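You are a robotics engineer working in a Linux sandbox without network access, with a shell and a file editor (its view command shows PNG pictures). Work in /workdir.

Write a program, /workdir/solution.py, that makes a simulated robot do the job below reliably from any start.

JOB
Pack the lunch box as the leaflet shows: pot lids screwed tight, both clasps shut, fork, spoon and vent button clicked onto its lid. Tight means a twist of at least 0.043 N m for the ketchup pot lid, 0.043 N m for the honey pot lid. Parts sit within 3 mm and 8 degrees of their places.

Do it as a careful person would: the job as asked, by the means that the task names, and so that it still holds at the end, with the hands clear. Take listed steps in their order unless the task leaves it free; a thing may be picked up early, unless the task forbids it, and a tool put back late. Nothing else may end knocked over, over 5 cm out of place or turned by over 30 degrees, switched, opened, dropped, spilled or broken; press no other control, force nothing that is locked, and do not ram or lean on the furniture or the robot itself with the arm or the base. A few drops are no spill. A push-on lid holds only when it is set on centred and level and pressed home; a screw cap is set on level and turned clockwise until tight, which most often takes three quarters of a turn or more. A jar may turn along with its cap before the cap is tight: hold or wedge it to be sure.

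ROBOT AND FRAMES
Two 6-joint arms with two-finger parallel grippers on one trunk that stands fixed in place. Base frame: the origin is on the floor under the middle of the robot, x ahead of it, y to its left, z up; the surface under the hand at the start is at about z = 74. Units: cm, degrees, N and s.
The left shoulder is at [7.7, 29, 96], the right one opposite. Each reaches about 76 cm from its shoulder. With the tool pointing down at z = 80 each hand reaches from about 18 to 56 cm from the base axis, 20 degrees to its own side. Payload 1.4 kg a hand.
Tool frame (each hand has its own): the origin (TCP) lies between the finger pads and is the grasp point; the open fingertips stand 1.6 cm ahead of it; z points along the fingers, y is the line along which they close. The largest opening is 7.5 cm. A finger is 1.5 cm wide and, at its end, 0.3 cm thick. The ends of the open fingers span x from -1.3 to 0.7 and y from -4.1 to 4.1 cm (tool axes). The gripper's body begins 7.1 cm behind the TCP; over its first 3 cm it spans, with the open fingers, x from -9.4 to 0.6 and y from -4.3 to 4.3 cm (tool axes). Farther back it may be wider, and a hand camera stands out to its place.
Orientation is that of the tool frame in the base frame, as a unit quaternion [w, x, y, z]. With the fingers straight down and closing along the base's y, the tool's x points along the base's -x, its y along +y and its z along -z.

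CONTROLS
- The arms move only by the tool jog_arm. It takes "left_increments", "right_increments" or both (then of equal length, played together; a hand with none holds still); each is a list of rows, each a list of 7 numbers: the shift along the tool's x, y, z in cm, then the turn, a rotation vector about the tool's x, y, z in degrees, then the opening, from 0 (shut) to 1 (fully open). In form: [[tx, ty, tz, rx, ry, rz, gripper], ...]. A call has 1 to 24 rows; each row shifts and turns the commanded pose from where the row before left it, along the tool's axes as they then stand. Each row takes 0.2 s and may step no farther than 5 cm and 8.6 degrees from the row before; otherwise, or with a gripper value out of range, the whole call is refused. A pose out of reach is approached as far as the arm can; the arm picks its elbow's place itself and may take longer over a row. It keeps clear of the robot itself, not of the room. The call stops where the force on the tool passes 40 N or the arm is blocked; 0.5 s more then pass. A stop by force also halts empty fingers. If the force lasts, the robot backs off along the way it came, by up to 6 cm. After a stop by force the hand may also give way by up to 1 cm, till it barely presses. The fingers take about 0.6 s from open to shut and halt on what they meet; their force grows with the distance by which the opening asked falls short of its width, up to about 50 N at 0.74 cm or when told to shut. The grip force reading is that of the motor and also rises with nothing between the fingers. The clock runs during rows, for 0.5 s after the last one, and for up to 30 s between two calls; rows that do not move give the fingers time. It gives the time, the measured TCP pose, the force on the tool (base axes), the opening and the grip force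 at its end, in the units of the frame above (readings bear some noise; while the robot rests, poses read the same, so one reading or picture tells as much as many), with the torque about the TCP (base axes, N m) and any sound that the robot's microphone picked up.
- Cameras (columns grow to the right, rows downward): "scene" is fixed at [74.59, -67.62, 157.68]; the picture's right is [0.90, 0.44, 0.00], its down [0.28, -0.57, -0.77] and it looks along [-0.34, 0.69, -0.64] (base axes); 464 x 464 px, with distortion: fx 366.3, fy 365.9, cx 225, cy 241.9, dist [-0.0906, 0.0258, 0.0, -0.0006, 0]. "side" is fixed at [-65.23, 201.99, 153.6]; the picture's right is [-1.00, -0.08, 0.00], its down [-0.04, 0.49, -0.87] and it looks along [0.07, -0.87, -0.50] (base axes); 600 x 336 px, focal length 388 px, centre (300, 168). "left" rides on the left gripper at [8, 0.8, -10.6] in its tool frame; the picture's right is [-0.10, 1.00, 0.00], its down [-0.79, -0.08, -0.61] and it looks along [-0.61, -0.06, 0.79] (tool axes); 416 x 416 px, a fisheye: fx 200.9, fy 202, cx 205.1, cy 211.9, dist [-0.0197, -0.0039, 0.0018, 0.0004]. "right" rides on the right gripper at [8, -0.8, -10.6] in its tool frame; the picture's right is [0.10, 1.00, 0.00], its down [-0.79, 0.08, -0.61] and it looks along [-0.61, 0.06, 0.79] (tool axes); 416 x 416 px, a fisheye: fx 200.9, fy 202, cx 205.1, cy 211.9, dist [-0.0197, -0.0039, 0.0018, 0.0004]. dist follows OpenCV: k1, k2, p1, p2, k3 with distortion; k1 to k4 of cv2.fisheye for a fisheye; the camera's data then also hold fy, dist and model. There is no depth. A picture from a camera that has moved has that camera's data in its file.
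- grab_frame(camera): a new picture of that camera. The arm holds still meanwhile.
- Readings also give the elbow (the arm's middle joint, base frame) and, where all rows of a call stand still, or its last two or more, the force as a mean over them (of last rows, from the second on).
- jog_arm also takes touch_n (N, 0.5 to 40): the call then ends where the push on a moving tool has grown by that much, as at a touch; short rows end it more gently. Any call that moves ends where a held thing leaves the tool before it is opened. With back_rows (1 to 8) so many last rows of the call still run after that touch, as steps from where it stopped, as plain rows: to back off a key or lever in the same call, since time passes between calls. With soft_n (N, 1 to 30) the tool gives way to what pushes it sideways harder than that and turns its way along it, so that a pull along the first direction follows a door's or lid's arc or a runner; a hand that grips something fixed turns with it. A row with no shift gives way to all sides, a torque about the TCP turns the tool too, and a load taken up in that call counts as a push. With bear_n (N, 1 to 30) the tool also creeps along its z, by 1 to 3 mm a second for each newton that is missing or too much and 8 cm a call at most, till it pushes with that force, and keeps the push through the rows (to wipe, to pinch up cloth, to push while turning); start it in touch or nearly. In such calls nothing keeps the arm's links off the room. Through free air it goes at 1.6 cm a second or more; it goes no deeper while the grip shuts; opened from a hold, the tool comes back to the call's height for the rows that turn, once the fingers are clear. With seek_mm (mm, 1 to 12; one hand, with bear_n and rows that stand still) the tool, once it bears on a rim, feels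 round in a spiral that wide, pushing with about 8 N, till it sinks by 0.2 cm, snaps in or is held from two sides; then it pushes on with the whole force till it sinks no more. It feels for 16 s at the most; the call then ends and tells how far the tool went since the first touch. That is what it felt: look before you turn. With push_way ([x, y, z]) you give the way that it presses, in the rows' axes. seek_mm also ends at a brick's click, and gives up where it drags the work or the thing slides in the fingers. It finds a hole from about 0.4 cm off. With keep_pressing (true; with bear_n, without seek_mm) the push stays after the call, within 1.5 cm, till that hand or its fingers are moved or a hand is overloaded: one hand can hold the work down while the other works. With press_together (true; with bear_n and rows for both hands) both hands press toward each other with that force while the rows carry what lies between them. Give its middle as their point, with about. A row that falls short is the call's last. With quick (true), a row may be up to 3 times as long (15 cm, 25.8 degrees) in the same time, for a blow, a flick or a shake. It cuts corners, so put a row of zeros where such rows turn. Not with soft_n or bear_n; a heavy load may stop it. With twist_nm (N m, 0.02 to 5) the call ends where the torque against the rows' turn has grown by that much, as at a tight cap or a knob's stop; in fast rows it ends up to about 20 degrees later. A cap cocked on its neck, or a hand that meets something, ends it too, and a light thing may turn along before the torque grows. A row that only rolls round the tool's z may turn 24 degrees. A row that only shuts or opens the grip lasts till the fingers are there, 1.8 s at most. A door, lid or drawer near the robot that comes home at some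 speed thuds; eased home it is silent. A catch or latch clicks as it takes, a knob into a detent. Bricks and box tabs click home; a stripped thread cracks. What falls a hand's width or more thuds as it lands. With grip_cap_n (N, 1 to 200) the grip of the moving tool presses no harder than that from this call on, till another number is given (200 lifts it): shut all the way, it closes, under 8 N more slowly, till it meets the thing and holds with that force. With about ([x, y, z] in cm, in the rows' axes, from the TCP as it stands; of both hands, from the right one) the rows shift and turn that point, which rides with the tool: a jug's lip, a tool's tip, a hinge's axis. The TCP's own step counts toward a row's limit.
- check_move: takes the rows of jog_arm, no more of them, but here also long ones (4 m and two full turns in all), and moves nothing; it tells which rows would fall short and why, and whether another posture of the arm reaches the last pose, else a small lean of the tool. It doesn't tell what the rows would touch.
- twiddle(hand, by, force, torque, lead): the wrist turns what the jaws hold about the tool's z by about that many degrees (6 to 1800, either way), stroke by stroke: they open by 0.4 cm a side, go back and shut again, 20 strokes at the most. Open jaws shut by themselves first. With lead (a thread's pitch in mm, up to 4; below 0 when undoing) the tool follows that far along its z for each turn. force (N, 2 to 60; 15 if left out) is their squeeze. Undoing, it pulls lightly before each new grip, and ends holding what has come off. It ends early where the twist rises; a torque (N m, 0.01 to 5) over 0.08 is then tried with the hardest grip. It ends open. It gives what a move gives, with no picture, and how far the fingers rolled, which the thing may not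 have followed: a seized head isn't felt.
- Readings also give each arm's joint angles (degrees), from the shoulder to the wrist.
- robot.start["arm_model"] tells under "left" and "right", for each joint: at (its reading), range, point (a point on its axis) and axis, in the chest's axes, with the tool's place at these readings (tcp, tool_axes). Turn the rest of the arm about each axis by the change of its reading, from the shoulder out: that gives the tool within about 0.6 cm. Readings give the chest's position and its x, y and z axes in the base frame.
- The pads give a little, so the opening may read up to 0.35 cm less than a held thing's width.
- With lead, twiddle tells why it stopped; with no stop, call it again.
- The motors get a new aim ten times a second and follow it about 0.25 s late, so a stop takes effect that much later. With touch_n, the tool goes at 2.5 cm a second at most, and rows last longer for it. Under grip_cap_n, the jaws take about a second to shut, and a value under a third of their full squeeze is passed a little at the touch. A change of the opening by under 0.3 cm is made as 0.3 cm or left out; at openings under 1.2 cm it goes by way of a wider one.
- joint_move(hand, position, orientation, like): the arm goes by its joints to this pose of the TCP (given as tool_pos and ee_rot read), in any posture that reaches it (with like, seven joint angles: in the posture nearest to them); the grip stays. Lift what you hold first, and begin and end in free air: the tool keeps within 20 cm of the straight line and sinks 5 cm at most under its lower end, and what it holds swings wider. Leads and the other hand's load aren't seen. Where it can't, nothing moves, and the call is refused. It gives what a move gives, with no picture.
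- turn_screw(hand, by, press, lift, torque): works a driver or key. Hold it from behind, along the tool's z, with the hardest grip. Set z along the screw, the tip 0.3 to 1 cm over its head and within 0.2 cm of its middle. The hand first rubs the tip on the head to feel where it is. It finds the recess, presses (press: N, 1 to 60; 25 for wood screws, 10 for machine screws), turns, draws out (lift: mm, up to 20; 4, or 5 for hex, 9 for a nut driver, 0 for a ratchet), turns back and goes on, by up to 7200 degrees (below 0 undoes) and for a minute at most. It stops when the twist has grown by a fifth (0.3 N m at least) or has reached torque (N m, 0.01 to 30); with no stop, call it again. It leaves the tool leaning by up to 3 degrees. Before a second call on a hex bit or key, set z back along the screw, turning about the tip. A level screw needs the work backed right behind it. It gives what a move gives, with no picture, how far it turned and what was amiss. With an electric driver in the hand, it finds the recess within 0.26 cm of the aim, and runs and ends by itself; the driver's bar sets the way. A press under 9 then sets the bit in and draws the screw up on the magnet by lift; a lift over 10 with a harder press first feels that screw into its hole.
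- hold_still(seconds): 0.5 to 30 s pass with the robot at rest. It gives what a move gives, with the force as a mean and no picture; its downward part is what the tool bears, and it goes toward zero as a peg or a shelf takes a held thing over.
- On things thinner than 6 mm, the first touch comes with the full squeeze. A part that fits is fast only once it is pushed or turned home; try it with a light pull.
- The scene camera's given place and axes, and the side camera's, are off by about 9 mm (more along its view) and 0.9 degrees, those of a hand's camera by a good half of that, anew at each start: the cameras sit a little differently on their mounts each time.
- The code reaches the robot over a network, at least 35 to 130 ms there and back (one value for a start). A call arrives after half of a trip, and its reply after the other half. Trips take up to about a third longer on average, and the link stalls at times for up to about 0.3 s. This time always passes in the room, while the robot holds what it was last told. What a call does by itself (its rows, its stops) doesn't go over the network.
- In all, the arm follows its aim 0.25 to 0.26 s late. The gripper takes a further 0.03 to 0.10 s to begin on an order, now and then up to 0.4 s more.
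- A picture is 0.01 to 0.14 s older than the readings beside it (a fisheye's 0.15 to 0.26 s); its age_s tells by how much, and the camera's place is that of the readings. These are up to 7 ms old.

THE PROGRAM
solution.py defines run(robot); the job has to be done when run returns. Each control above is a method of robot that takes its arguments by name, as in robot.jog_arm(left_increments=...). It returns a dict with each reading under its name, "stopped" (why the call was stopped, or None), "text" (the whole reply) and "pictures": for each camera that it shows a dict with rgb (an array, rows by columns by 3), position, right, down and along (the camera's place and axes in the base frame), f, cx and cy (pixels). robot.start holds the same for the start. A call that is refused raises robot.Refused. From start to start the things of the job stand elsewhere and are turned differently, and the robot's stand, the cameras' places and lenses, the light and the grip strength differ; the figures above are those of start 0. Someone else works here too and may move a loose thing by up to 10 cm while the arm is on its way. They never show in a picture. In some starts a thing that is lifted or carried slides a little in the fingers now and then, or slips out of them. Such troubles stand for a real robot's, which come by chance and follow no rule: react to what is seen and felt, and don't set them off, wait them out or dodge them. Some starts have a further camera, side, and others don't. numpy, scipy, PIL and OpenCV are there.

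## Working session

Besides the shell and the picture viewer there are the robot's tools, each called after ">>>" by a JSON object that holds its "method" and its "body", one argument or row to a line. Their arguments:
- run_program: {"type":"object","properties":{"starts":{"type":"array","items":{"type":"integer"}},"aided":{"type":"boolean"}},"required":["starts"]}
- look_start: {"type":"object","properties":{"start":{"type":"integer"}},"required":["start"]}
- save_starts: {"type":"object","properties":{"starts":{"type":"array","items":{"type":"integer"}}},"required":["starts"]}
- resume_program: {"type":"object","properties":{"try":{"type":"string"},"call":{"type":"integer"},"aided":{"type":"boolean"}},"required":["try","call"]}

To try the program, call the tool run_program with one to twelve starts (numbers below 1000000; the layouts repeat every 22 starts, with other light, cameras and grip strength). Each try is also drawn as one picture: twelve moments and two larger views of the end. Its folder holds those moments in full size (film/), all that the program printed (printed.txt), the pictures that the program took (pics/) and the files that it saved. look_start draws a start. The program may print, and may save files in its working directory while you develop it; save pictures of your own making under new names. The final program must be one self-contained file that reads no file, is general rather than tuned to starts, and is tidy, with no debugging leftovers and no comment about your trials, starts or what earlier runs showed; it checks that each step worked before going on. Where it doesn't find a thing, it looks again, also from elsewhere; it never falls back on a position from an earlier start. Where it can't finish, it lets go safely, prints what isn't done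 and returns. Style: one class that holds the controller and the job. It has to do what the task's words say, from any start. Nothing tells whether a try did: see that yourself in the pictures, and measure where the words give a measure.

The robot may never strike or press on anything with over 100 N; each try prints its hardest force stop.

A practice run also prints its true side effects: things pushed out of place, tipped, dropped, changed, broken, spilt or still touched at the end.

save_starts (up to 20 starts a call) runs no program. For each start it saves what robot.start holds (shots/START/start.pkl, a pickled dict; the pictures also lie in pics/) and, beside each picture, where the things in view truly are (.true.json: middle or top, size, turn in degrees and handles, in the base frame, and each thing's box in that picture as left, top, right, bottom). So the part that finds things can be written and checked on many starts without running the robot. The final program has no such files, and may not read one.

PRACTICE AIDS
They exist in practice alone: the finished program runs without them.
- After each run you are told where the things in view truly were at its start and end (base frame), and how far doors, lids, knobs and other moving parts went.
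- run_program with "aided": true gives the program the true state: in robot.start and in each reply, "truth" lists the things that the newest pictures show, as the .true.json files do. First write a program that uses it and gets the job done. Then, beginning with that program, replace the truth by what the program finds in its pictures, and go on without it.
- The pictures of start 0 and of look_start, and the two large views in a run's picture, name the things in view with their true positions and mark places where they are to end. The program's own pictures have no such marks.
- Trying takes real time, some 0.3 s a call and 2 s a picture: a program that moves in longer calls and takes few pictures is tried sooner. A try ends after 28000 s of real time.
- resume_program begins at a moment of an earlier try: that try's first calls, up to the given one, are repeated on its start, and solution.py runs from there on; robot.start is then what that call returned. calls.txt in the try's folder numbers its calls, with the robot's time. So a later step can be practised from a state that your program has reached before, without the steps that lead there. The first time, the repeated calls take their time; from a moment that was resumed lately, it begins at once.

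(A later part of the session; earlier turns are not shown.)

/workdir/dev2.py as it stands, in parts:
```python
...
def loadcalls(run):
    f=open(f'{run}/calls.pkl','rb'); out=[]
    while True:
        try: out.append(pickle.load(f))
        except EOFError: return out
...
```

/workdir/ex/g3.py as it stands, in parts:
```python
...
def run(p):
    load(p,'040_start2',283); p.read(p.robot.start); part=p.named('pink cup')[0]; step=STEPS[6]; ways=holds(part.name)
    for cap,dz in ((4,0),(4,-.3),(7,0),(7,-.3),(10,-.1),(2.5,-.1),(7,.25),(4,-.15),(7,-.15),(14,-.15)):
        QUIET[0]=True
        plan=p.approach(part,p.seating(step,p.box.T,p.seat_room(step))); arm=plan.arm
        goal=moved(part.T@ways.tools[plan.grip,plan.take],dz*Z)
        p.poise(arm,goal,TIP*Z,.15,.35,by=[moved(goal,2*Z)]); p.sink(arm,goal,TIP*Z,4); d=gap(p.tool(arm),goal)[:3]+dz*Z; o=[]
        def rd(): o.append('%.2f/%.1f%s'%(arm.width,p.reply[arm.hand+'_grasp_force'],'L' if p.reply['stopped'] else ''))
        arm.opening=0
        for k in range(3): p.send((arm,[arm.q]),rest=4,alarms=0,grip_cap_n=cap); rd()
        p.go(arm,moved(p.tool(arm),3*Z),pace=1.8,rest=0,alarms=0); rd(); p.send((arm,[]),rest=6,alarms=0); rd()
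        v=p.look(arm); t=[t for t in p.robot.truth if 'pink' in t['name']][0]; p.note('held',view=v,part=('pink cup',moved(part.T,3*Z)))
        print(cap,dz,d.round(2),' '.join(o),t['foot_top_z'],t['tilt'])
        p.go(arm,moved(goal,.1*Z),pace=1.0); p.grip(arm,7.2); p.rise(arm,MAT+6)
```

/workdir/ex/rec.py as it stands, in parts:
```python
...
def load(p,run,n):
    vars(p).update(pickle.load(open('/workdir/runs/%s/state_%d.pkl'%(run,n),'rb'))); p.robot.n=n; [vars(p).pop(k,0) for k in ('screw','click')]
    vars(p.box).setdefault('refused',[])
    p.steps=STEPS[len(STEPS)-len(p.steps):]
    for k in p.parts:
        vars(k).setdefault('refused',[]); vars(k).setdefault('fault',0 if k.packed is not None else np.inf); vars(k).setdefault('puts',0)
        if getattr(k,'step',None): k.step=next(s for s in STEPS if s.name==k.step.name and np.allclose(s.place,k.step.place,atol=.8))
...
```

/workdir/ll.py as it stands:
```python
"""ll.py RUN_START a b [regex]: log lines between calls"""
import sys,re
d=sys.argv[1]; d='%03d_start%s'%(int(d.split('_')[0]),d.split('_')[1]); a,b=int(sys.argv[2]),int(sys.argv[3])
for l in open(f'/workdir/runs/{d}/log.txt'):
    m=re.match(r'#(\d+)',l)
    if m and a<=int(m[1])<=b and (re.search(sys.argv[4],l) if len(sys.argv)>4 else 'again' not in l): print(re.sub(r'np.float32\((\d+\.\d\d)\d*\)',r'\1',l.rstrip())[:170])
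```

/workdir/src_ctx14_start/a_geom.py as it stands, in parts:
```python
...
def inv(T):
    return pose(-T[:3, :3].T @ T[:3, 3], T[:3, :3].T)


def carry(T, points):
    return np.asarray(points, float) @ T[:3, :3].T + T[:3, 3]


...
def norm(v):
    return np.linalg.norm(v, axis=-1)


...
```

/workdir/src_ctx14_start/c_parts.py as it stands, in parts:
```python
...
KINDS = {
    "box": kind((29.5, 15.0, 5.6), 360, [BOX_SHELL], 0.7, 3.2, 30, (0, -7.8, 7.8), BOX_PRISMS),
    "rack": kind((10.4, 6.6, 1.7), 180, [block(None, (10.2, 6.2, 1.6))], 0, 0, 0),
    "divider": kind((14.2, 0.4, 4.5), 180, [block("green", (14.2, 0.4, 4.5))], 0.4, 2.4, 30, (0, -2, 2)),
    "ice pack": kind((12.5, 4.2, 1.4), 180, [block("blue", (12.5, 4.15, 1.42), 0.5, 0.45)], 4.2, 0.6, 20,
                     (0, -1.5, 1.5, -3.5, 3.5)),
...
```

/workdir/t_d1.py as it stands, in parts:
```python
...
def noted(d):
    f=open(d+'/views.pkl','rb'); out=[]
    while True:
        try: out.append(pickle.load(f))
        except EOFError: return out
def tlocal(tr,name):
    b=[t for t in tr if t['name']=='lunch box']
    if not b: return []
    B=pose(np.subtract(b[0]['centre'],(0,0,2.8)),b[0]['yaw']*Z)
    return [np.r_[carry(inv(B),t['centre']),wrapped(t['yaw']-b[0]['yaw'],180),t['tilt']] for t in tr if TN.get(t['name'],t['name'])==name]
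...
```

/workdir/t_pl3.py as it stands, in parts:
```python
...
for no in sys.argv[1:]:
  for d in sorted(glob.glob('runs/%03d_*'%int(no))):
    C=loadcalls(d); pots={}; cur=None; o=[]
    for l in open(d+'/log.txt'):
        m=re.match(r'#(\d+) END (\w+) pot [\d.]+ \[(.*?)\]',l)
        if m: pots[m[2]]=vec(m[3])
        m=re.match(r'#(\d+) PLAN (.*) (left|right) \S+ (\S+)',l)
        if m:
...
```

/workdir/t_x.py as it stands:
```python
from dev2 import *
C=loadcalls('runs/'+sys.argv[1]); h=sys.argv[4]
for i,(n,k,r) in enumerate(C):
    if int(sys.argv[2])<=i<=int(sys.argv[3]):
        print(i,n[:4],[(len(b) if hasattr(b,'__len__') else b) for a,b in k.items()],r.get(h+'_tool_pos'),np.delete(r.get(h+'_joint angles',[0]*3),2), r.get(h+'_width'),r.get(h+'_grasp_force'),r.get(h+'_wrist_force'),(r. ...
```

```bash
cd /workdir && cat t_ih.py | head -30; cat src/b_vision.py
```

```text
"""t_ih.py RUNNOS name: in-hand middle by the truth, before and after measuring (tool axes)"""
from t_d1 import *
import re
for r in sys.argv[2:]:
  for run in sorted(glob.glob(f'runs/{int(r):03d}_start*')):
    C=loadcalls(run)
    for d in noted(run):
        if not d['part'] or not re.search(sys.argv[1],d['part'][0]) or 'measure' not in d['line']: continue
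        name=d['part'][0]; v=mk(d); B=fit([(v,[BOX_SHELL]+BOX_LUGS+clasp(1,-6.)+clasp(-1,-6.))],d['things'][0][1],(.2,.2,.1,.2,.2,.5),(5,3,2,2)).T
        mid=KINDS[name].size[2]/2*Z; tl=tlocal(C[d['n']][2].get('truth',[]),name)
        if not tl: continue
        I=inv(d['tool']); est=carry(I@d['part'][1],mid); nom=carry(d['held'][1],mid); t=min(tl,key=lambda t:norm(carry(I@B,t[:3])-est)); tr=carry(I@B,t[:3]); s=np.sign(nom[1]) if 'cup' in name else 1
        print(run[5:8],run[-1],d['n'],name[:6],'true',tr*(1,s,1),'nom-true',(nom-tr)*(1,s,1),'est-true',(est-tr)*(1,s,1),'tilt %d/%.0f'%(t[4],lean(d['part'][1])),'w',d['width'],d['line'].split()[-2])
# ---------------------------------------------------------------- solids


def solid(points, colour=None, alike=None):
    """A convex solid: its planes, and its edges with the faces at their sides.

    Solids that are `alike` in colour do not show against each other.
    """
    points = np.asarray(points, float)
    hull = ConvexHull(points)
    faces = np.repeat(np.arange(len(hull.simplices)), 3)
    others = hull.neighbors.ravel()
    ends = np.stack([np.roll(hull.simplices, k, 1).ravel() for k in (1, 2)], 1)
    bent = np.sum(hull.equations[faces, :3] * hull.equations[others, :3], 1) < 1 - 1e-7
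    keep = bent & (faces < others)
    middle = (points.min(0) + points.max(0)) / 2
    return Record(points=points[hull.vertices], ends=points[ends[keep]], colour=colour, alike=alike or colour,
                  sides=hull.equations[np.stack([faces[keep], others[keep]], 1)],
                  planes=np.unique(hull.equations.round(4), axis=0),
                  middle=middle, radius=norm(points - middle).max())


def slab(size, at=(0, 0, 0), corner=0.0, edge=0.0):
    """Points of a block about `at`, with rounded upright corners and rounded rims."""
    half, out = np.array(size) / 2, []
    corner = max(corner, edge)
    for a in np.radians([0, 45, 90] if edge else [0]):
        inset, z = edge * (1 - np.cos(a)), half[2] - edge * (1 - np.sin(a))
        for b in np.radians(np.linspace(0, 90, 5 if corner > 0.3 else 3) if corner else [0]):
            p = half[:2] - corner + (corner - inset) * np.array([np.cos(b), np.sin(b)])
            out += [(i * p[0], j * p[1], k * z) for i in (-1, 1) for j in (-1, 1) for k in (-1, 1)]
    return np.array(out) + at


def lathe(profile, at=(0, 0, 0), stretch=1.0, count=32):
    """Points of a round body from (radius, height) pairs; stretch makes it oval along x."""
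    a = np.arange(count) * 2 * np.pi / count
    grow = 2 / (1 + np.cos(np.pi / count))
    return np.concatenate([np.c_[r * grow * stretch * np.cos(a), r * grow * np.sin(a), z + 0 * a]
                           for r, z in profile]) + at


def entry(body, T, origin, directions):
    """How far along each ray the solid at pose T begins; infinite where it is missed."""
    start = T[:3, :3].T @ (origin - T[:3, 3])
    rays = directions @ T[:3, :3]
    out = np.full(len(rays), np.inf)
    to_middle = body.middle - start
    along = rays @ to_middle
    near = (to_middle @ to_middle - along ** 2 < body.radius ** 2) & (along > -body.radius)
    if near.any():
        slope = rays[near] @ body.planes[:, :3].T
        t = -(body.planes[:, :3] @ start + body.planes[:, 3]) / np.where(slope == 0, 1e-12, slope)
        first = np.where(slope < 0, t, -np.inf).max(1)
        last = np.where(slope >= 0, t, np.inf).min(1)
        out[near] = np.where((first < last) & (last > 0), first, np.inf)
    return out


# ---------------------------------------------------------------- pictures

# Hue, its leeway, and the saturations between which a pixel begins to count.
COLOURS = {"teal": (183, 17, 0.16, 0.36), "green": (122, 32, 0.12, 0.28),
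           "blue": (217, 14, 0.18, 0.36), "purple": (268, 24, 0.16, 0.32),
           "pink": (341, 15, 0.2, 0.38), "red": (4, 12, 0.28, 0.5),
           "orange": (21, 9, 0.38, 0.55), "amber": (41, 14, 0.42, 0.62),
           "yellow": (47, 17, 0.26, 0.44), "cream": (50, 13, 0.18, 0.32)}
BLOOM = 0.4
MIX = np.float32([[0.09, 0.5, -0.169], [0.176, -0.419, -0.331], [0.034, -0.081, 0.5]])  # lightness, redness, blueness


def make_view(picture, T, gains):
    """A fisheye picture, taken from camera pose T, with the gains that take out its colour cast."""
    rows, columns = np.indices(picture["rgb"].shape[:2])
    centre = np.array([picture["cx"], picture["cy"]], float)
    return Record(T=T, f=np.array([picture["f"], picture["fy"]], float), centre=centre,
                  dist=np.array(picture["dist"], float), picture=picture, gains=np.float32(gains), tints={}, blockers=[],
                  valid=np.hypot(columns - centre[0], rows - centre[1]) < 1.07 * picture["f"])


def smoothed(view):
    return cv2.GaussianBlur(view.picture["rgb"] * view.gains, (0, 0), 0.7)


def channels(view):
    return cv2.split(smoothed(view))


def stretch(view, angle):
    k, a2 = view.dist, angle ** 2
    return 1 + a2 * (k[0] + a2 * (k[1] + a2 * (k[2] + a2 * k[3])))


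def project(view, points):
    local = (points - view.T[:3, 3]) @ view.T[:3, :3]
    off = np.maximum(norm(local[..., :2]), 1e-9)
    angle = np.arctan2(off, local[..., 2])
    return local[..., :2] * (angle * stretch(view, angle) / off)[..., None] * view.f + view.centre


def sight(view, pixels):
    """Unit directions, in base axes, that the pixels look along."""
    flat = (np.asarray(pixels, float) - view.centre) / view.f
    angle = bent = np.maximum(norm(flat), 1e-9)
    for _ in range(4):
        angle = bent / stretch(view, angle)
    local = np.concatenate([flat * (np.sin(angle) / bent)[..., None], np.cos(angle)[..., None]], -1)
    return local @ view.T[:3, :3].T


def at_height(view, pixels, z):
    way = sight(view, pixels)
    return view.T[:3, 3] + way * ((z - view.T[2, 3]) / np.minimum(way[..., 2], -1e-3))[..., None]


def sample(image, pixels):
    grid = np.ascontiguousarray(pixels, np.float32).reshape(len(pixels), -1, 2)
    out = cv2.remap(image, grid, None, cv2.INTER_LINEAR, borderMode=cv2.BORDER_REPLICATE)
    return out.reshape(pixels.shape[:-1] + image.shape[2:])


def in_picture(view, pixels):
    size = np.array(view.valid.shape[::-1])
    index = np.clip(np.rint(pixels), 0, size - 1).astype(int)
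    return view.valid[index[..., 1], index[..., 0]] & ((pixels > 2) & (pixels < size - 3)).all(-1)


def ramp(x, low, high):
    return np.clip((x - low) / (high - low), 0, 1)


def tint(view, colour):
    """How well each pixel has this colour, from 0 to 1."""
    if colour not in view.tints:
        hue, saturation, value = cv2.split(cv2.cvtColor(smoothed(view) / 255, cv2.COLOR_RGB2HSV))
        if colour == "dark":
            match = (1 - ramp(value, 0.2, 0.5)) * (1 - ramp(saturation * value, 0.08, 0.2))
        elif colour == "white":
            around = cv2.medianBlur(np.uint8(np.clip(value[::4, ::4], 0, 1) * 255), 25) / np.float32(255)
            around = cv2.resize(around, value.shape[::-1])
            match = ramp(value / (around + 0.02), 1.0, 1.3) * (1 - ramp(saturation, 0.22, 0.36))
        else:
            middle, leeway, low, high = COLOURS[colour]
            match = (1 - ramp(np.abs(wrapped(hue - middle)), 0.8 * leeway, 1.5 * leeway)) \
                * ramp(saturation, low, high) * ramp(saturation * value, 0.03, 0.07)
            if colour in ("yellow", "cream"):  # pale tops burn out
                match = np.minimum(match + ramp(value, 0.88, 0.96) * ramp(tint(view, "white"), 0.15, 0.5), 1)
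        view.tints[colour] = np.uint8(match * 255)
    return view.tints[colour] / np.float32(255)


# ---------------------------------------------------------------- maps of the table

MAP_CORNER, MAP_CELL, MAP_SHAPE = np.array([14.0, -66.0]), 0.25, (272, 512)


def cell_places(cells):
    return MAP_CORNER + MAP_CELL * np.asarray(cells, float)


def unhidden(view):
    """1 where a pixel shows the room, 0 where it shows a known thing in the way."""
    pixels = np.indices(np.array(view.valid.shape) // 4)[::-1].reshape(2, -1).T * 4 + 1.5
    rays = sight(view, pixels)
    hit = np.min([entry(body, T, view.T[:3, 3], rays) for body, T in view.blockers], 0) < np.inf
    hit = cv2.dilate(np.uint8(hit.reshape(len(view.valid) // 4, -1)), np.ones((3, 3)))
    return np.float32(view.valid & (cv2.resize(hit, view.valid.shape[::-1]) == 0))


def mapper(views, z):
    """Gives a function that averages one image of each view over the level plane at z."""
    plane = np.dstack([cell_places(np.indices(MAP_SHAPE).transpose(1, 2, 0)), np.full(MAP_SHAPE, z)])
    layers = []
    for view in views:
        pixels, ray = np.float32(project(view, plane)), plane - view.T[:3, 3]
        layers.append((pixels, np.float32(sample(unhidden(view), pixels) * in_picture(view, pixels)
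                                          * (ray[..., 2] / norm(ray) ** 2 * 30) ** 2)))
    total = sum(weight for _, weight in layers) + 0.01
    return lambda image: sum(sample(image(view), pixels) * weight for view, (pixels, weight) in zip(views, layers)) / total


def largest_patch(mask):
    """Middle, heading, length and breadth of the rectangle around a map's largest patch."""
    count, labels, stats, _ = cv2.connectedComponentsWithStats(np.uint8(mask))
    if count < 2:
        return None
    cells = np.argwhere(labels == 1 + np.argmax(stats[1:, cv2.CC_STAT_AREA]))
    middle, size, angle = cv2.minAreaRect(np.float32(cell_places(cells)))
    return np.array(middle), angle + 90 * (size[1] > size[0]), max(size), min(size)


# ---------------------------------------------------------------- fitting outlines


def outline(view, bodies, T, spacing=2.5, margin=2.0):
    """Points on the bodies' outline that nothing hides, with their pixels and outward normals.

    A body without a colour gives no outline and only hides the others.
    """
    eye = view.T[:3, 3]
    local_eye = T[:3, :3].T @ (eye - T[:3, 3])
    points, outward, owner = [], [], []
    for index, body in enumerate(bodies):
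        facing = body.sides[..., :3] @ local_eye + body.sides[..., 3] > 0
        shown = facing[:, 0] != facing[:, 1]
        if not body.colour or not shown.any():
            continue
        ends = body.ends[shown]
        a, b = unit(ends[:, 0] - local_eye), unit(ends[:, 1] - local_eye)
        normal = unit(np.cross(a, b))
        normal *= np.sign(np.sum(normal * body.sides[shown, :, :3].sum(1), 1))[:, None]
        length = np.r_[0, np.cumsum(norm(a - b))] * view.f[0]
        steps = np.arange(spacing / 2, length[-1], spacing)
        edge = np.searchsorted(length, steps) - 1
        part = (steps - length[edge]) / (length[edge + 1] - length[edge])
        points.append(ends[edge, 0] + part[:, None] * (ends[edge, 1] - ends[edge, 0]))
        outward.append(normal[edge])
        owner.append(np.full(len(edge), index))
    if not points:
        return None
    points, owner = carry(T, np.concatenate(points)), np.concatenate(owner)
    outward = np.concatenate(outward) @ T[:3, :3].T
    pixels, distance = project(view, points), norm(points - eye)
    along = project(view, points + 0.01 * np.cross(outward, unit(points - eye))) - pixels
    normals = unit(along[:, ::-1] * (1, -1))
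    normals *= np.sign(np.sum(normals * (project(view, points + 0.01 * outward) - pixels), 1))[:, None]
    keep = in_picture(view, pixels + 3 * normals) & in_picture(view, pixels - 3 * normals)
    if keep.sum() < 3:
        return None
    points, pixels, normals, distance, owner = (v[keep] for v in (points, pixels, normals, distance, owner))
    outer, inner = sight(view, pixels + margin * normals), sight(view, pixels - margin * normals)
    colours = np.array([body.colour or "" for body in bodies])[owner]
    alike = np.array([body.alike or "" for body in bodies])[owner]
    keep = np.ones(len(points), bool)
    for index, body in enumerate(bodies if len(bodies) > 1 else ()):
        reach = entry(body, T, eye, outer)
        hides = (reach < distance - 0.6) | ((alike == body.alike) & (reach < np.inf))
        keep &= ~(hides & (owner != index))
    for body, place in view.blockers:
        reach = entry(body, place, eye, np.r_[outer, inner]).reshape(2, -1)
        keep &= (reach.min(0) > distance - 0.1) & ((alike != body.alike) | (reach[0] == np.inf))
    if keep.sum() < 3:
        return None
    return Record(points=points[keep], pixels=pixels[keep], normals=normals[keep], colours=colours[keep])


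def find_edges(view, line, reach):
    """Where, along each normal, the picture shows the outline, and how clearly."""
    fine = reach <= 3
    step = 0.5 if fine else 1.0
    offsets = np.arange(-reach - 3, reach + 3.01, step)
    grid = line.pixels[:, None] + offsets[:, None] * line.normals[:, None]
    match = np.zeros(grid.shape[:2], np.float32)
    for colour in set(line.colours):
        match[line.colours == colour] = sample(tint(view, colour), grid[line.colours == colour])
    pad = int(3 / step)
    total = np.cumsum(np.pad(match, ((0, 0), (1, 0))), 1)
    index = np.arange(pad, len(offsets) - pad)
    drop = (total[:, index] - total[:, index - pad] - total[:, index + pad + 1] + total[:, index + 1]) / pad
    mix = sample(view.picture["rgb"], grid) * view.gains @ MIX
    change = mix[:, index - 1] + mix[:, index - 2] - mix[:, index + 1] - mix[:, index + 2]
    score = norm(change)
    score[line.colours == "dark"] = -2 * change[line.colours == "dark", :, 0]
    white = line.colours == "white"  # lighter or darker than what is around it, as the light falls
    score[white] = np.hypot(120 * change[white, :, 0] / (mix[white][:, index, 0] + 8), norm(change[white, :, 1:]))
    drop[white] = np.maximum(drop[white], 0.3 if fine else score[white] / 80)
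    score = np.maximum(score if fine else drop, 0) * in_picture(view, grid[:, index])
    best = np.argmax(score * (1 - 0.4 * (offsets[index] / reach) ** 2), 1).clip(1, len(index) - 2)
    rows = np.arange(len(best))
    for _ in range(2):
        best = (best + np.argmax([score[rows, best + k] for k in (-1, 0, 1)], 0) - 1).clip(1, len(index) - 2)
    before, peak, after = (score[rows, best + k] for k in (-1, 0, 1))
    shift = np.clip(0.5 * (before - after) / np.minimum(before - 2 * peak + after, -1e-6), -1, 1)
    weight = ramp(peak, 4, 16) * ramp(drop[rows, best], -0.05, 0.3) if fine else ramp(peak, 0.1, 0.6)
    return offsets[index][best] + shift * step, weight * (peak >= np.maximum(before, after))


def slopes(view, line, T):
    """How far the outline moves outward, in pixels, with each way of nudging pose T."""
    by_shift = np.stack([np.sum((project(view, line.points + 0.01 * axis) - line.pixels) * line.normals, 1)
                         for axis in (X, Y, Z)], 1) / 0.01
    return np.c_[by_shift, np.radians(np.cross(line.points - T[:3, 3], by_shift))]


def fit(sights, T, spread, reaches=(10, 6, 3, 2, 2), prior=None, bloom=0.01):
    """Moves bodies from pose T until their outline lies on the pictures' edges.

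    sights are pairs of a view and the bodies; spread is how far the pose may be from the prior
    (six numbers, or a covariance), and bloom how many pixels too large or small the whole may look.
    The result tells the pose and how much of the outline was met.
    """
    prior = T if prior is None else prior
    belief = np.linalg.inv(spread) if np.ndim(spread) == 2 else np.diag(1 / np.square(spread))
    out = Record(T=T, cov=np.linalg.inv(belief), support=0.0, count=0, length=0, miss=np.inf)
    belief = block_diag(belief, 1 / bloom ** 2)
    for reach in reaches:
        lines = [(view, outline(view, bodies, out.T, 2.5 if reach <= 3 else 4.0)) for view, bodies in sights]
        terms = [(slopes(view, line, out.T), *find_edges(view, line, reach)) for view, line in lines if line]
        if not terms:
            return out
        slope, error, weight = map(np.concatenate, zip(*terms))
        slope, step, off = np.c_[slope, np.ones(len(slope))], np.zeros(7), np.r_[gap(out.T, prior), 0]
        noise = 0.7 if reach <= 3 else 0.4 * reach
        for width in (1.0 * reach, 0.5 * reach, 0.3 * reach, 0.25 * reach):
            trust = weight / (1 + ((error - slope @ step) / max(width, 0.8)) ** 2) ** 2 / noise ** 2
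            normal = slope.T @ (slope * trust[:, None]) + belief
            step = np.linalg.solve(normal, slope.T @ (trust * error) - belief @ off)
        left = np.abs(error - slope @ step)
        met = weight * (left < 1.2)
        out = Record(T=nudged(out.T, step[:6]), cov=np.linalg.inv(normal)[:6, :6], support=met.mean(),
                     count=met.sum(), length=len(met), miss=np.sqrt(met @ left ** 2 / max(met.sum(), 1e-6)))
    return out


def rating(found):
    return found.support * (1.2 - 0.6 * min(found.miss, 1))
```

```bash
cd /workdir && cat t_d1.py | head -20; cat > t_ih2.py <<'E'
"""t_ih2.py RUNNOS: believed minus true middle of held parts against the box, in tool axes"""
from t_d1 import *
import re,collections
rows=collections.defaultdict(list)
for r in sys.argv[1:]:
  for run in sorted(glob.glob(f'runs/{int(r):03d}_start*')):
    C=loadcalls(run); k=0; lastname=None
    for d in noted(run):
        if not d['part'] or 'measure' not in d['line']: continue
        name=d['part'][0]; B=d['things'][0][1]; k=k+1 if name==lastname else 0; lastname=name
        mid=KINDS[name].size[2]/2*Z; tl=tlocal(C[d['n']][2].get('truth',[]),name)
        if not tl: continue
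        I=inv(d['tool']); est=carry(I@d['part'][1],mid); nom=carry(d['held'][1],mid); t=min(tl,key=lambda t:norm(carry(I@B,t[:3])-est)); tr=carry(I@B,t[:3])
        if norm(t[:2])>13 or norm(est-tr)>1.5: continue
        rows[name].append(np.r_[k,est-tr,nom-tr,float(d['line'].split()[-2]),d['n'],int(r),int(run.split('start')[1]),d['width'],est])
pickle.dump(dict(rows),open('v/ih2.pkl','wb'))
for name,a in rows.items():
    a=np.array(a)
    for lab,s in (('first',a[:,0]==0),('later',(a[:,0]>0)&(a[:,0]<3))):
        if s.sum()>2: print('%-16s'%name,lab,s.sum(),'est mean',np.median(a[s,1:4],0),'sd',a[s,1:4].std(0),'| before mean',np.median(a[s,4:7],0),'sd',a[s,4:7].std(0))
E
python t_ih2.py 50 52 53
```

```text
"""estimate against truth for noted views: t_d1.py RUNNO name word"""
from dev2 import *
def noted(d):
    f=open(d+'/views.pkl','rb'); out=[]
    while True:
        try: out.append(pickle.load(f))
        except EOFError: return out
def tlocal(tr,name):
    b=[t for t in tr if t['name']=='lunch box']
    if not b: return []
    B=pose(np.subtract(b[0]['centre'],(0,0,2.8)),b[0]['yaw']*Z)
    return [np.r_[carry(inv(B),t['centre']),wrapped(t['yaw']-b[0]['yaw'],180),t['tilt']] for t in tr if TN.get(t['name'],t['name'])==name]
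def mk(d):
    pic=dict(d['pic']); pic['rgb']=cv2.imdecode(pic['rgb'],1); v=make_view(pic,d['T'],d['gains']); v.tool=d['tool']; v.width=d['width']; v.blockers=own_body(v)
    if d['held']: v.blockers+=[(b,v.tool@d['held'][1]) for b in KINDS[d['held'][0]].bodies]
    return v
if __name__=='__main__':
  name=sys.argv[2]
  for run in sorted(glob.glob(f'runs/{int(sys.argv[1]):03d}_start*')):
    C=loadcalls(run); k=0
divider          first 24 est mean [-0.02  0.02  0.02] sd [0.07 0.06 0.07] | before mean [-0.01  0.03  0.03] sd [0.08 0.06 0.08]
divider          later 48 est mean [-0.03  0.   -0.01] sd [0.07 0.05 0.11] | before mean [-0.03 -0.   -0.01] sd [0.09 0.05 0.12]
ice pack         first 16 est mean [-0.01  0.02 -0.03] sd [0.08 0.08 0.06] | before mean [-0.05  0.01 -0.  ] sd [0.12 0.09 0.16]
ice pack         later 15 est mean [-0.01 -0.   -0.07] sd [0.07 0.05 0.07] | before mean [-0.03 -0.    0.  ] sd [0.08 0.05 0.1 ]
bread            first 23 est mean [0.   0.03 0.03] sd [0.08 0.05 0.12] | before mean [-0.    0.02  0.01] sd [0.09 0.04 0.13]
bread            later 25 est mean [-0.    0.03  0.02] sd [0.08 0.06 0.1 ] | before mean [-0.02  0.01 -0.07] sd [0.1  0.05 0.15]
purple cup       first 21 est mean [0.01 0.05 0.03] sd [0.07 0.07 0.09] | before mean [0.01 0.04 0.04] sd [0.12 0.09 0.1 ]
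pink cup         first 21 est mean [-0.01  0.02 -0.03] sd [0.08 0.05 0.07] | before mean [ 0.02  0.01 -0.03] sd [0.11 0.05 0.08]
cheese           first 21 est mean [ 0.05  0.   -0.06] sd [0.07 0.04 0.1 ] | before mean [0.02 0.   0.01] sd [0.09 0.05 0.15]
cheese           later 9 est mean [ 0.07 -0.   -0.13] sd [0.07 0.07 0.13] | before mean [ 0.09 -0.   -0.11] sd [0.06 0.07 0.13]
tomato           first 21 est mean [-0.02  0.04  0.05] sd [0.08 0.05 0.06] | before mean [0.03 0.02 0.05] sd [0.1  0.05 0.06]
tomato           later 9 est mean [-0.05  0.01  0.01] sd [0.07 0.06 0.06] | before mean [-0.04  0.01  0.02] sd [0.06 0.06 0.03]
honey pot        first 21 est mean [0.02 0.01 0.06] sd [0.08 0.05 0.07] | before mean [0.02 0.   0.03] sd [0.1  0.05 0.08]
honey pot        later 22 est mean [ 0.01 -0.    0.03] sd [0.08 0.07 0.07] | before mean [0.01 0.   0.04] sd [0.08 0.07 0.07]
ketchup pot      first 20 est mean [-0.05  0.01  0.04] sd [0.09 0.06 0.11] | before mean [-0.02  0.    0.02] sd [0.12 0.06 0.17]
ketchup pot      later 22 est mean [-0.09 -0.02  0.05] sd [0.12 0.06 0.09] | before mean [-0.06 -0.01  0.07] sd [0.13 0.05 0.1 ]
honey pot lid    first 20 est mean [ 0.03 -0.04  0.03] sd [0.08 0.05 0.1 ] | before mean [-0.06 -0.03  0.06] sd [0.11 0.05 0.11]
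honey pot lid    later 28 est mean [-0.    0.01 -0.02] sd [0.07 0.05 0.08] | before mean [-0.    0.   -0.02] sd [0.08 0.05 0.09]
ketchup pot lid  first 18 est mean [ 0.06 -0.01 -0.  ] sd [0.04 0.07 0.08] | before mean [0.05 0.   0.05] sd [0.06 0.07 0.11]
ketchup pot lid  later 27 est mean [ 0.01  0.01 -0.06] sd [0.07 0.06 0.07] | before mean [ 0.03  0.   -0.05] sd [0.06 0.06 0.08]
box lid          first 18 est mean [-0.02 -0.02  0.06] sd [0.09 0.07 0.04] | before mean [-0.03 -0.    0.08] sd [0.1  0.07 0.19]
box lid          later 25 est mean [ 0.01 -0.01  0.03] sd [0.11 0.08 0.06] | before mean [-0.   -0.01  0.05] sd [0.08 0.08 0.12]
fork             first 19 est mean [-0.01  0.02 -0.1 ] sd [0.04 0.06 0.05] | before mean [-0.07  0.02 -0.08] sd [0.08 0.05 0.06]
fork             later 25 est mean [-0.02  0.01 -0.15] sd [0.05 0.05 0.05] | before mean [-0.01  0.01 -0.14] sd [0.05 0.05 0.05]
vent button      first 3 est mean [-0.05  0.01  0.05] sd [0.15 0.02 0.09] | before mean [-0.02  0.02  0.03] sd [0.08 0.03 0.15]
vent button      later 3 est mean [0.04 0.03 0.03] sd [0.1  0.1  0.03] | before mean [0.04 0.03 0.03] sd [0.11 0.09 0.03]
spoon            first 8 est mean [-0.05  0.06 -0.06] sd [0.05 0.04 0.03] | before mean [-0.02  0.04  0.03] sd [0.06 0.04 0.05]
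spoon            later 11 est mean [-0.01  0.06 -0.09] sd [0.05 0.05 0.06] | before mean [-0.02  0.07 -0.08] sd [0.05 0.05 0.05]
```

```bash
cd /workdir && python -c "
import pickle,numpy as np
np.set_printoptions(precision=2,suppress=True,linewidth=200)
R=pickle.load(open('v/ih2.pkl','rb'))
for n in ('honey pot lid','ketchup pot lid'):
  a=np.array(R[n])
  for s in (33,31,34,35,24):
    for r in a[(a[:,10]==s)&(a[:,9]==53)][:4]: print(n[:3],s,int(r[8]),r[1:4],r[7],r[12:])
"; python ll.py 53_31 770 860 | cut -c1-150 | head -40
```

```text
hon 33 578 [ 0.04 -0.08  0.05] 0.96 [ 0.3  -0.    1.64]
hon 33 582 [-0.09 -0.02  0.03] 0.93 [ 0.28 -0.01  1.63]
hon 33 594 [-0.1  -0.13  0.05] 0.93 [ 0.27 -0.01  1.62]
hon 33 619 [-0.14 -0.08 -0.02] 0.92 [0.25 0.01 1.6 ]
hon 31 692 [ 0.12  0.   -0.1 ] 0.96 [-0.03 -0.    1.57]
hon 31 696 [ 0.09 -0.03 -0.11] 1.0 [-0.04 -0.01  1.56]
hon 34 739 [-0.12 -0.03  0.12] 0.95 [ 0.34 -0.02  1.68]
hon 34 747 [-0.19  0.05  0.16] 0.97 [ 0.34 -0.    1.67]
hon 35 599 [0.07 0.04 0.02] 1.0 [0.12 0.   1.62]
hon 35 602 [ 0.05  0.06 -0.04] 1.0 [0.12 0.   1.61]
hon 24 548 [0.02 0.04 0.01] 0.93 [ 0.36 -0.01  2.02]
hon 24 552 [ 0.    0.01 -0.11] 0.98 [ 0.37 -0.01  2.02]
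ket 33 996 [ 0.06 -0.01 -0.01] 0.98 [ 0.29 -0.01  1.62]
ket 33 1002 [ 0.01  0.03 -0.11] 0.88 [0.27 0.01 1.61]
ket 31 750 [0.03 0.01 0.01] 0.98 [ 0.13 -0.01  1.61]
ket 31 755 [ 0.01  0.03 -0.1 ] 0.87 [ 0.12 -0.01  1.6 ]
ket 31 771 [-0.    0.03 -0.07] 0.95 [0.13 0.01 1.61]
ket 31 784 [ 0.08  0.06 -0.01] 0.9 [0.15 0.01 1.62]
ket 34 794 [ 0.06 -0.01  0.05] 0.98 [ 0.4  -0.01  1.91]
ket 34 801 [-0.02  0.02 -0.08] 0.97 [ 0.38 -0.01  1.9 ]
ket 34 818 [-0.04 -0.01 -0.04] 0.97 [ 0.37 -0.    1.89]
ket 34 836 [ 0.01  0.05 -0.01] 0.93 [ 0.39 -0.    1.9 ]
ket 35 673 [ 0.17  0.04 -0.08] 0.98 [0.03 0.01 1.59]
ket 35 677 [ 0.09 -0.03 -0.08] 1.0 [0.02 0.01 1.58]
ket 24 596 [ 0.06 -0.07  0.07] 1.0 [ 0.17 -0.    1.8 ]
ket 24 600 [-0.04 -0.04  0.01] 0.97 [ 0.16 -0.    1.79]
#771 measure ketchup pot lid [0.01 .01 .01 .70 .01 .01] 0.95 0.34
#773 aligned [-.22 -.07 1.39 -.10 1.05 -.04]
#777 sunk [0.07 .02 .45 .37 -.38 -.16]
#784 measure ketchup pot lid [0.02 .00 .01 .34 .05 .16] 0.90 0.34
#789 aligned [-.14 -.05 1.08 .36 1.01 .02]
#793 sunk [0.07 .08 .49 .74 .10 -.05]
#802 measure ketchup pot lid [0.00 .00 .00 .27 .01 .02] 0.93 0.36
#806 aligned [-.23 -.07 1.33 .06 1.29 .02]
#810 sunk [0.01 -.08 .45 .61 -.23 .09]
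#818 measure ketchup pot lid [0.00 -.00 .00 .31 .02 -.10] 0.94 0.31
#820 aligned [-.18 -.10 1.28 -.12 1.13 .07]
#824 sunk [0.20 -.05 .47 .55 -.31 .08]
#830 measure ketchup pot lid [0.02 -.01 .01 .26 .04 .05] 0.94 0.31
#831 aligned [-.19 -.11 1.26 .17 1.24 .08]
#835 sunk [0.19 .10 .36 .60 -.26 .13]
#836 stroke 60 [0.38 .19 -.03 .80 -.67 -60.0] 4.22 [0.89 -1.12 16.1] 0.02
#839 back [0.34 -.01 -.73 -.14 -.88 60.2]
#841 stroke 180 [0.12 .21 -1.13 .90 .29 -58.9] 4.14 [4.45 -4.12 10.2] 0.25
#844 back [0.45 .09 -.71 -.19 -1.10 60.1]
#846 stroke 300 [0.24 .20 -1.04 .63 -.39 -59.0] 4.22 [3.12 -2.97 12.1] 0.23
#849 back [0.37 .02 -.80 -.16 -.91 60.4]
#851 stroke 420 [0.29 .15 -1.22 .35 -.28 -57.3] 4.22 [4.33 -2.91 10.7] 0.50
#854 back [0.42 .22 -.85 -.33 -1.07 60.2]
#856 stroke 540 [0.40 .22 -1.29 .67 -.35 -57.2] 4.18 [4.27 -3.44 11.3] 0.45
#857 put [0.28 .17 -1.08 .57 -.08 -58.4] 91.81 0.83
```

```bash
cd /workdir && cat > t_sc.py <<'E'
"""t_sc.py RUNNOS: screw strokes: believed height, torque, true turn of lid against pot"""
from dev2 import *
import glob,re
vec=lambda s:np.array([float(x) for x in s.split()])
for no in sys.argv[1:]:
  for d in sorted(glob.glob('runs/%03d_*'%int(no))):
    C=loadcalls(d); cur=None; o=[]
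    def rel(n):
        tr=C[n][2].get('truth') or []; t=[t for t in tr if t['name']==cur]; p=[t for t in tr if t['name']==cur[:-4]]
        return (t[0]['yaw'],p[0]['yaw'],t[0]['foot_top_z'][0],t[0]['tilt']) if t and p else None
    for l in open(d+'/log.txt'):
        m=re.match(r'#(\d+) PLAN (.*) (left|right) \S+ (\S+)',l)
        if m: cur=m[2]
        m=re.match(r'#(\d+) (stroke (\d+)|back) \[(.*?)\](.*)',l)
        if m:
            a=vec(m[4]); n=int(m[1])
            if m[2]=='back': o.append('b%.1f/%.1f'%(norm(a[:2]),a[2]))
            else:
                if int(m[3])<=120: o.append('\n '+cur[:3])
                r0,r1=rel(n-1),rel(n)
                o.append('[%s %s]'%(m[5].split()[-1],'%d:%d %.1f'%((r0[0]-r1[0])%360,(r0[1]-r1[1]+20)%360-20,r1[2]-77) if r0 and r1 else '?'))
    print(d[5:],' '.join(o).replace('0.','.'))
E
python t_sc.py 52 53
```

```text
052_start0 
 hon [.07 90:1 .9] b.3/-.0 [.07 119:0 .8] b.4/-.1 [.05 120:0 .7] b.3/-.1 [.19 119:90 .7] b.3/-.2 [.17 119:118 .7] 
 ket [.04 89:0 .9] b.3/.3 [.02 121:1 .8] b.5/.2 [.05 120:1 .7] b.5/.3 [.11 119:87 .7] b.5/.4 [.11 118:118 .7]
052_start1 
 hon [.08 89:1 .9] b.4/.5 [.09 121:1 .8] b.4/.4 [.13 119:0 .7] b.4/.2 [.18 118:85 .7] b.4/.2 [.15 119:119 .7] 
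 ket [.07 90:0 .9] b.1/.3 [.06 120:1 .8] b.1/.1 [.05 119:0 .7] b.1/.2 [.15 118:86 .7] b.2/.0 [.14 118:118 .7]
052_start3 
 hon [.05 91:1 .9] b.2/.2 [.04 120:1 .9] b.1/.1 [.02 120:0 .8] b.3/-.0 [.13 119:91 .7] b.4/.1 [.12 117:117 .7] 
 ket [.05 60:1 .9] b.3/-.1 
 ket [.04 60:0 .9] b.2/-.2 [.06 60:0 .8] b.3/-.2 [.06 60:1 .8] b.4/-.2 [.07 60:1 .7] b.3/-.4 [.10 60:2 .7] b.5/-.3 [.18 59:56 .7] b.5/-.3 [.11 59:59 .7] b.5/-.2 [.20 59:59 .7]
052_start4 
 hon [.04 90:0 .9] b.4/-.2 [.05 121:1 .8] b.4/-.3 [.08 120:1 .7] b.4/-.5 [.14 120:87 .7] b.5/-.5 [.12 119:119 .7] 
 ket [.05 75:1 .9] b.2/-.1 [.08 106:1 .8] b.3/-.1 [.06 105:1 .8] b.2/-.2 [.15 105:28 .7] b.2/-.1 [.12 104:104 .7] b.4/-.1 [.19 104:104 .7]
052_start5 
052_start6 
 hon [.09 90:0 .9] b.6/-.6 [.10 120:1 .8] b.6/-.7 [.10 120:1 .7] b.6/-.8 [.20 119:65 .7] b.6/-.8 [.17 119:119 .7] 
 ket [.07 89:0 .9] b.1/-.0 [.04 120:1 .8] b.1/-.1 [.07 120:1 .7] b.2/-.1 [.17 120:89 .7] b.1/-.1 [.16 119:119 .7]
052_start7 
 hon [.06 90:0 .9] b.1/.3 [.04 120:1 .8] b.3/.3 [.03 120:0 .7] b.2/.2 [.14 118:86 .7] b.2/.1 [.08 119:119 .7] b.2/.2 [.12 119:118 .7] b.2/.1 [.13 118:119 .7] 
 ket [.06 57:4 1.0] b.2/-.1 [.01 120:1 .9] b.3/-.3 [.05 120:0 .8] b.4/-.4 [.08 118:39 .7] b.3/-.5 [.13 119:119 .7]
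052_start8 
 hon [.00 90:1 .9] b.1/-.2 [.01 120:1 .8] b.1/-.3 [.00 119:1 .7] b.1/-.3 [.06 119:86 .7] b.2/-.3 [.07 119:118 .7] 
 ket [.09 76:1 .9] b.4/-.1 [.08 90:1 .9] b.4/-.3 [.08 90:1 .8] b.3/-.3 [.09 90:1 .7] b.4/-.4 [.16 89:72 .7] b.3/-.3 [.14 88:89 .7] b.3/-.4 [.13 90:89 .7]
053_start24 
 hon [.04 90:0 .9] b.0/.0 [.06 120:1 .8] b.1/.0 [.05 120:0 .7] b.1/-.1 [.13 119:88 .7] b.2/-.1 [.12 119:119 .7] 
 ket [.08 90:0 .9] b.1/.2 [.06 120:0 .8] b.0/.1 [.06 120:1 .7] b.1/.1 [.19 119:87 .7] b.0/.1 [.15 119:119 .7]
053_start31 
 hon [.01 75:0 .9] b.1/.2 [.00 90:1 .9] b.2/.2 [.04 90:0 .8] b.2/.1 [.04 89:1 .7] b.3/.1 [.18 89:72 .7] b.2/.2 [.14 88:89 .7] b.2/.3 [.11 88:89 .7] 
 ket [.02 58:2 1.0] b.3/-.7 [.25 119:1 .9] b.5/-.7 [.23 120:0 .8] b.4/-.8 [.50 115:51 .7] b.5/-.8 [.45 115:114 .7]
053_start32 
 hon [.07 90:0 .9] b.2/.3 [.04 120:0 .8] b.1/.2 [.02 120:0 .7] b.1/.1 [.15 119:89 .7] b.2/.0 [.16 119:119 .7] 
 ket [.05 56:0 1.0] b.3/-.7 
 ket [.09 60:1 .9] b.3/-.7 [.20 59:0 .9] b.4/-.8 [.13 60:0 .8] b.5/-.8 [.04 60:1 .8] b.6/-.8 [.22 59:1 .7] b.5/-.8 [.11 58:53 .7] b.7/-.8 [.17 58:59 .7] b.7/-.8 [.13 59:59 .7]
053_start33 
 hon [.16 70:67 .0] b.3/-.2 [.16 120:115 .0] b.4/-.3 
 hon [.11 0:87 -1.2] b.4/-1.1 [.13 59:129 -1.3] b.6/-1.2 [.37 334:118 -1.8] b.5/-1.2 [.51 346:111 -1.8] b.6/-1.2 [.46 348:115 -1.8] 
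 ket [.11 75:0 1.0] b.2/-.0 [.05 120:0 .9] b.2/-.1 [.08 120:2 .8] b.1/-.1 [.18 119:72 .7] b.2/-.3 [.10 115:116 .7] b.1/-.3 [.21 118:118 .7] b.2/-.3 [.17 118:118 .7]
053_start34 
 hon [.08 91:1 .9] b.2/-.2 [.09 120:1 .8] b.1/-.3 [.06 120:1 .7] b.2/-.5 [.16 118:68 .7] b.1/-.4 [.16 118:118 .7]
053_start35 
 hon [.03 90:1 .9] b.3/.1 [.06 120:1 .8] b.2/.1 [.06 120:1 .7] b.3/.0 [.15 118:86 .7] b.3/-.1 [.15 119:119 .7] 
 ket [.05 89:0 1.0] b.2/-.0 [.06 121:0 .9] b.1/-.0 [.07 120:0 .8] b.1/-.1 [.14 117:87 .7] b.2/-.1 [.12 112:112 .7]
053_start36 
 hon [.05 90:1 .9] b.2/.0 [.05 120:2 .8] b.3/-.1 [.07 120:2 .7] b.3/-.1 [.12 119:86 .7] b.2/-.1 [.11 118:118 .7] 
 ket [.09 90:1 .9] b.1/.2 [.04 120:0 .8] b.2/.0 [.06 119:0 .7] b.2/-.1 [.14 119:87 .7] b.2/-.0 [.15 119:119 .7]
053_start37 
 hon [.08 90:1 .9] b.6/-.1 [.04 105:0 .8] b.6/-.3 [.04 105:0 .8] b.6/-.3 [.13 104:38 .7] b.6/-.3 [.18 104:104 .7] b.7/-.3 [.11 105:104 .7] 
 ket [.10 90:1 .9] b.1/.1 [.06 120:1 .8] b.2/.1 [.09 121:1 .7] b.1/-.0 [.14 118:88 .7] b.2/-.0 [.18 118:118 .7]
```

```bash
cd /workdir && python ll.py 53_34 398 470 | cut -c1-200 | head -24; python t_x.py 053_start34 400 408 left | cut -c1-200;  python t_x.py 053_start34 400 403 right | cut -c1-200; python - <<'E'
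from dev2 import *
C=loadcalls('runs/053_start34'); print(C[405][2]['text'][:600]); print(C[405][2]['left_elbow'],C[405][2]['right_elbow'])
E
```

```text
#398 refused cheese -0.98
#399 PLAN cheese left 5.44 14.00 1.50
#403 locate cheese [-.06 .11 -.18 3.81 3.49 2.16] 18.98 0.98 0.15
#405 !! ['left hand out of reach, approached as far as the arm can: row 4 (row 4: the arm would meet the other arm; short by 0.4 cm and 0.0 degrees)']
#406 !! ['left hand out of reach, approached as far as the arm can: row 1 (row 1: the arm would meet the other arm; short by 1.7 cm and 6.0 degrees)']
#407 !! ['left hand out of reach, approached as far as the arm can: row 1 (row 1: the arm would meet the other arm; short by 1.7 cm and 6.0 degrees)']
#408 !! ['left hand out of reach, approached as far as the arm can: row 1 (row 1: the arm would meet the other arm; short by 1.7 cm and 6.0 degrees)']
#409 !! ['left hand out of reach, approached as far as the arm can: row 1 (row 1: the arm would meet the other arm; short by 1.7 cm and 6.0 degrees)']
#410 !! ['left hand out of reach, approached as far as the arm can: row 1 (row 1: the arm would meet the other arm; short by 1.6 cm and 6.0 degrees)']
#411 !! ['left hand out of reach, approached as far as the arm can: row 1 (row 1: the arm would meet the other arm; short by 1.6 cm and 6.0 degrees)']
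#412 !! ['left hand out of reach, approached as far as the arm can: row 1 (row 1: the arm would meet the other arm; short by 1.7 cm and 6.0 degrees)']
#413 !! ['left hand out of reach, approached as far as the arm can: row 1 (row 1: the arm would meet the other arm; short by 1.7 cm and 6.0 degrees)']
#414 !! ['left hand out of reach, approached as far as the arm can: row 1 (row 1: the arm would meet the other arm; short by 1.7 cm and 6.0 degrees)']
#415 !! ['left hand out of reach, approached as far as the arm can: row 1 (row 1: the arm would meet the other arm; short by 1.6 cm and 6.0 degrees)']
#417 down [1.32 1.42 .21 3.67 1.32 -.75]
#418 picked [1.17 1.50 .09 3.95 1.53 -.42] 0.00 0.40
#418 TROUBLE the fingers missed the cheese pick:1790 < fetch:1884 < put:1908 < pack:1899 < attempt:2219
#469 PLAN cheese right 1.86 7.00 1.50
400 jog_ [12] [26.06, 38.59, 98.53] [-17.9  -4.3 107.4  75.3  92.1 -18.4] 5.15 0.0 [-2.1, -0.9, -1.9] 
401 jog_ [24] [26.05, -13.21, 87.69] [61.9 37.9 77.7 51.2 95.6 77.6] 5.15 0.0 [-3.8, 7.6, -1.4] 
402 jog_ [17] [26.36, -24.81, 84.25] [66.5 69.1 29.5 64.8 94.2 85.6] 5.15 0.1 [-2.8, 7.4, -0.9] 
403 grab [4] None [0 0] None None None 
404 chec [3] None [0 0] None None None 
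405 jog_ [13] [22.56, -24.79, 83.57] [69.9 69.6 29.4 68.5 93.7 90.3] 5.15 0.0 [3.1, -5.7, -0.8] 
406 jog_ [2] [22.54, -24.79, 83.57] [69.9 69.6 29.4 68.5 93.7 90.3] 5.15 0.0 [2.1, -6.5, 0.1] 
407 jog_ [2] [22.53, -24.79, 83.57] [69.9 69.6 29.4 68.5 93.7 90.3] 5.15 0.0 [2.7, -7.1, -0.6] 
408 jog_ [2] [22.53, -24.79, 83.57] [69.9 69.6 29.5 68.5 93.7 90.3] 5.15 0.0 [3.6, -6.0, -0.7] 
400 jog_ [12] [26.05, -38.43, 98.39] [-18.5  -5.3 108.5  74.2  91.2 -17.4] 5.18 0.0 [-1.9, 2.4, -2.4] 
401 jog_ [24] [26.07, -38.45, 98.41] [-18.5  -5.3 108.4  74.2  91.2 -17.4] 5.18 0.1 [-2.4, 1.3, -1.9] 
402 jog_ [17] [26.08, -38.46, 98.42] [-18.5  -5.3 108.4  74.2  91.1 -17.4] 5.18 0.1 [-2.6, 2.0, -1.7] 
403 grab [4] None [0 0] None None None 
clock: 682.6
left_tool_pos: [22.56, -24.79, 83.57]
left_ee_rot: [0.051, -0.18, 0.977, -0.101]
left_wrist_force: [3.1, -5.7, -0.8]
left_torque: [0.02, -0.05, -0.06]
left_width: 5.15
left_grasp_force: 0.0
left_joint angles: [69.9, 69.6, 0.0, 29.4, 68.5, 93.7, 90.3]
left_elbow: [15.2, 4.9, 105.19]
left hand out of reach, approached as far as the arm can: row 4 (row 4: the arm would meet the other arm; short by 0.4 cm and 0.0 degrees)
right_tool_pos: [26.09, -38.47, 98.43]
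right_ee_rot: [0.02, 0.011, 1.0, -0.017]
right_wrist_force: [-0.8, 1.7, -2.4]
right_torque: [-0.08, -0.02, -0.05]
right_width:
[15.2, 4.9, 105.19] [5.61, -29.92, 122.3]
```

```bash
cd /workdir && grep -h "other arm" runs/0[45]*/log.txt | wc -l; grep -l "other arm" runs/0[45]*/log.txt; python ll.py 53_32 330 720 "PLAN|END|TROUBLE|picked|lies|laid|hangs|!!" | cut -c1-150 | head -70
```

```text
11
runs/053_start34/log.txt
#335 laid [0.04 -.02 .05 -1.25 -.15 .06]
#337 lies [-.04 -.05 -.01 -.76 -.03 .30] [-7.80 -.24 3.40 .00 .00] [-7.90 .16 1.80 1.00 .00]
#341 END bread 0.91 [-.02 -.20 .09 -1.11 .35 .12] [-7.80 -.24 3.40 .00 .00] [-7.90 .16 1.80 1.00 .00]
#341 PLAN purple cup right 1.28 0.00 1.50
#349 picked [0.35 -.01 .18 -.08 -.28 -.05] 4.42 5.80
#365 laid [0.03 -.04 .13 -.48 -.35 -.07]
#367 lies [-.04 .06 .00 .23 -.06 -.71] [-.04 -3.60 .40 17.0 .00]
#371 END purple cup 0.27 [-.05 .03 .06 .13 .57 1.84] [-.04 -3.60 .40 17.0 .00]
#372 PLAN pink cup right 1.43 7.00 1.50
#380 picked [0.21 .26 .01 .30 -.50 .17] 4.25 7.80
#396 laid [-.07 .12 .10 .25 -.47 .07]
#398 lies [-.01 .23 .01 -.08 -.26 -1.44] [0.03 3.80 .40 -138.0 .00]
#413 laid [-.04 .12 .07 -.31 -.02 -.08]
#415 lies [-.11 .11 .02 -.10 -.10 1.06] [-.06 3.70 .40 -137.0 .00]
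#443 laid [-.15 .28 .64 .17 -.24 -.11]
#445 lies [-.11 .27 .02 -.07 -.16 -1.21] [-.07 3.80 .40 -136.0 .00]
#449 END pink cup 1.23 [-.09 .25 .10 .58 -.85 1.37] [-.07 3.80 .40 -136.0 .00]
#449 PLAN pink cup right 4.15 13.00 0.26
#469 picked [0.20 .03 -.37 -.82 -.42 -.03] 2.40 4.00
#469 TROUBLE the fingers missed the pink cup pick:1790 < set_aside:1835 < fetch:1883 < put:1908 < pack:1899
#518 PLAN pink cup right 4.18 13.00 0.25
#520 PLAN pink cup right 7.15 37.05 0.32
#530 picked [1.18 1.01 .83 1.97 -2.87 -.04] 0.37 6.10
#530 TROUBLE the fingers missed the pink cup pick:1790 < set_aside:1835 < fetch:1883 < put:1908 < pack:1899
#579 PLAN pink cup right 6.43 30.65 0.13
#581 TROUBLE the pink cup is out of reach allowed_plan:1751 < approach:1757 < pick:1775 < set_aside:1835 < fetch:1883
#629 PLAN cheese left 1.00 7.00 1.10
#636 picked [0.13 .02 .04 -.10 .02 .01] 3.15 4.80
#648 hangs [0.02 .12 .38 -.36 -.17 -.00]
#655 hangs [-.02 .02 .43 -.62 -.10 .02]
#660 END cheese 1.66 [0.15 .42 .13 .28 .67 -2.51] [0.05 -3.10 .80 71.0 .00]
#660 PLAN tomato right 0.67 0.00 1.50
#668 picked [0.21 -.01 .02 .01 .06 .20] 2.90 1.40
#687 hangs [-.01 .03 .13 -.53 .33 .01]
#692 END tomato 1.03 [-.15 .23 .02 .16 -.23 -.25] [-.17 3.90 .80 104.0 .00]
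#693 PLAN honey pot left 1.98 21.00 1.50
#702 picked [-.03 -.12 .05 -.32 .08 .15] 3.98 8.20
```

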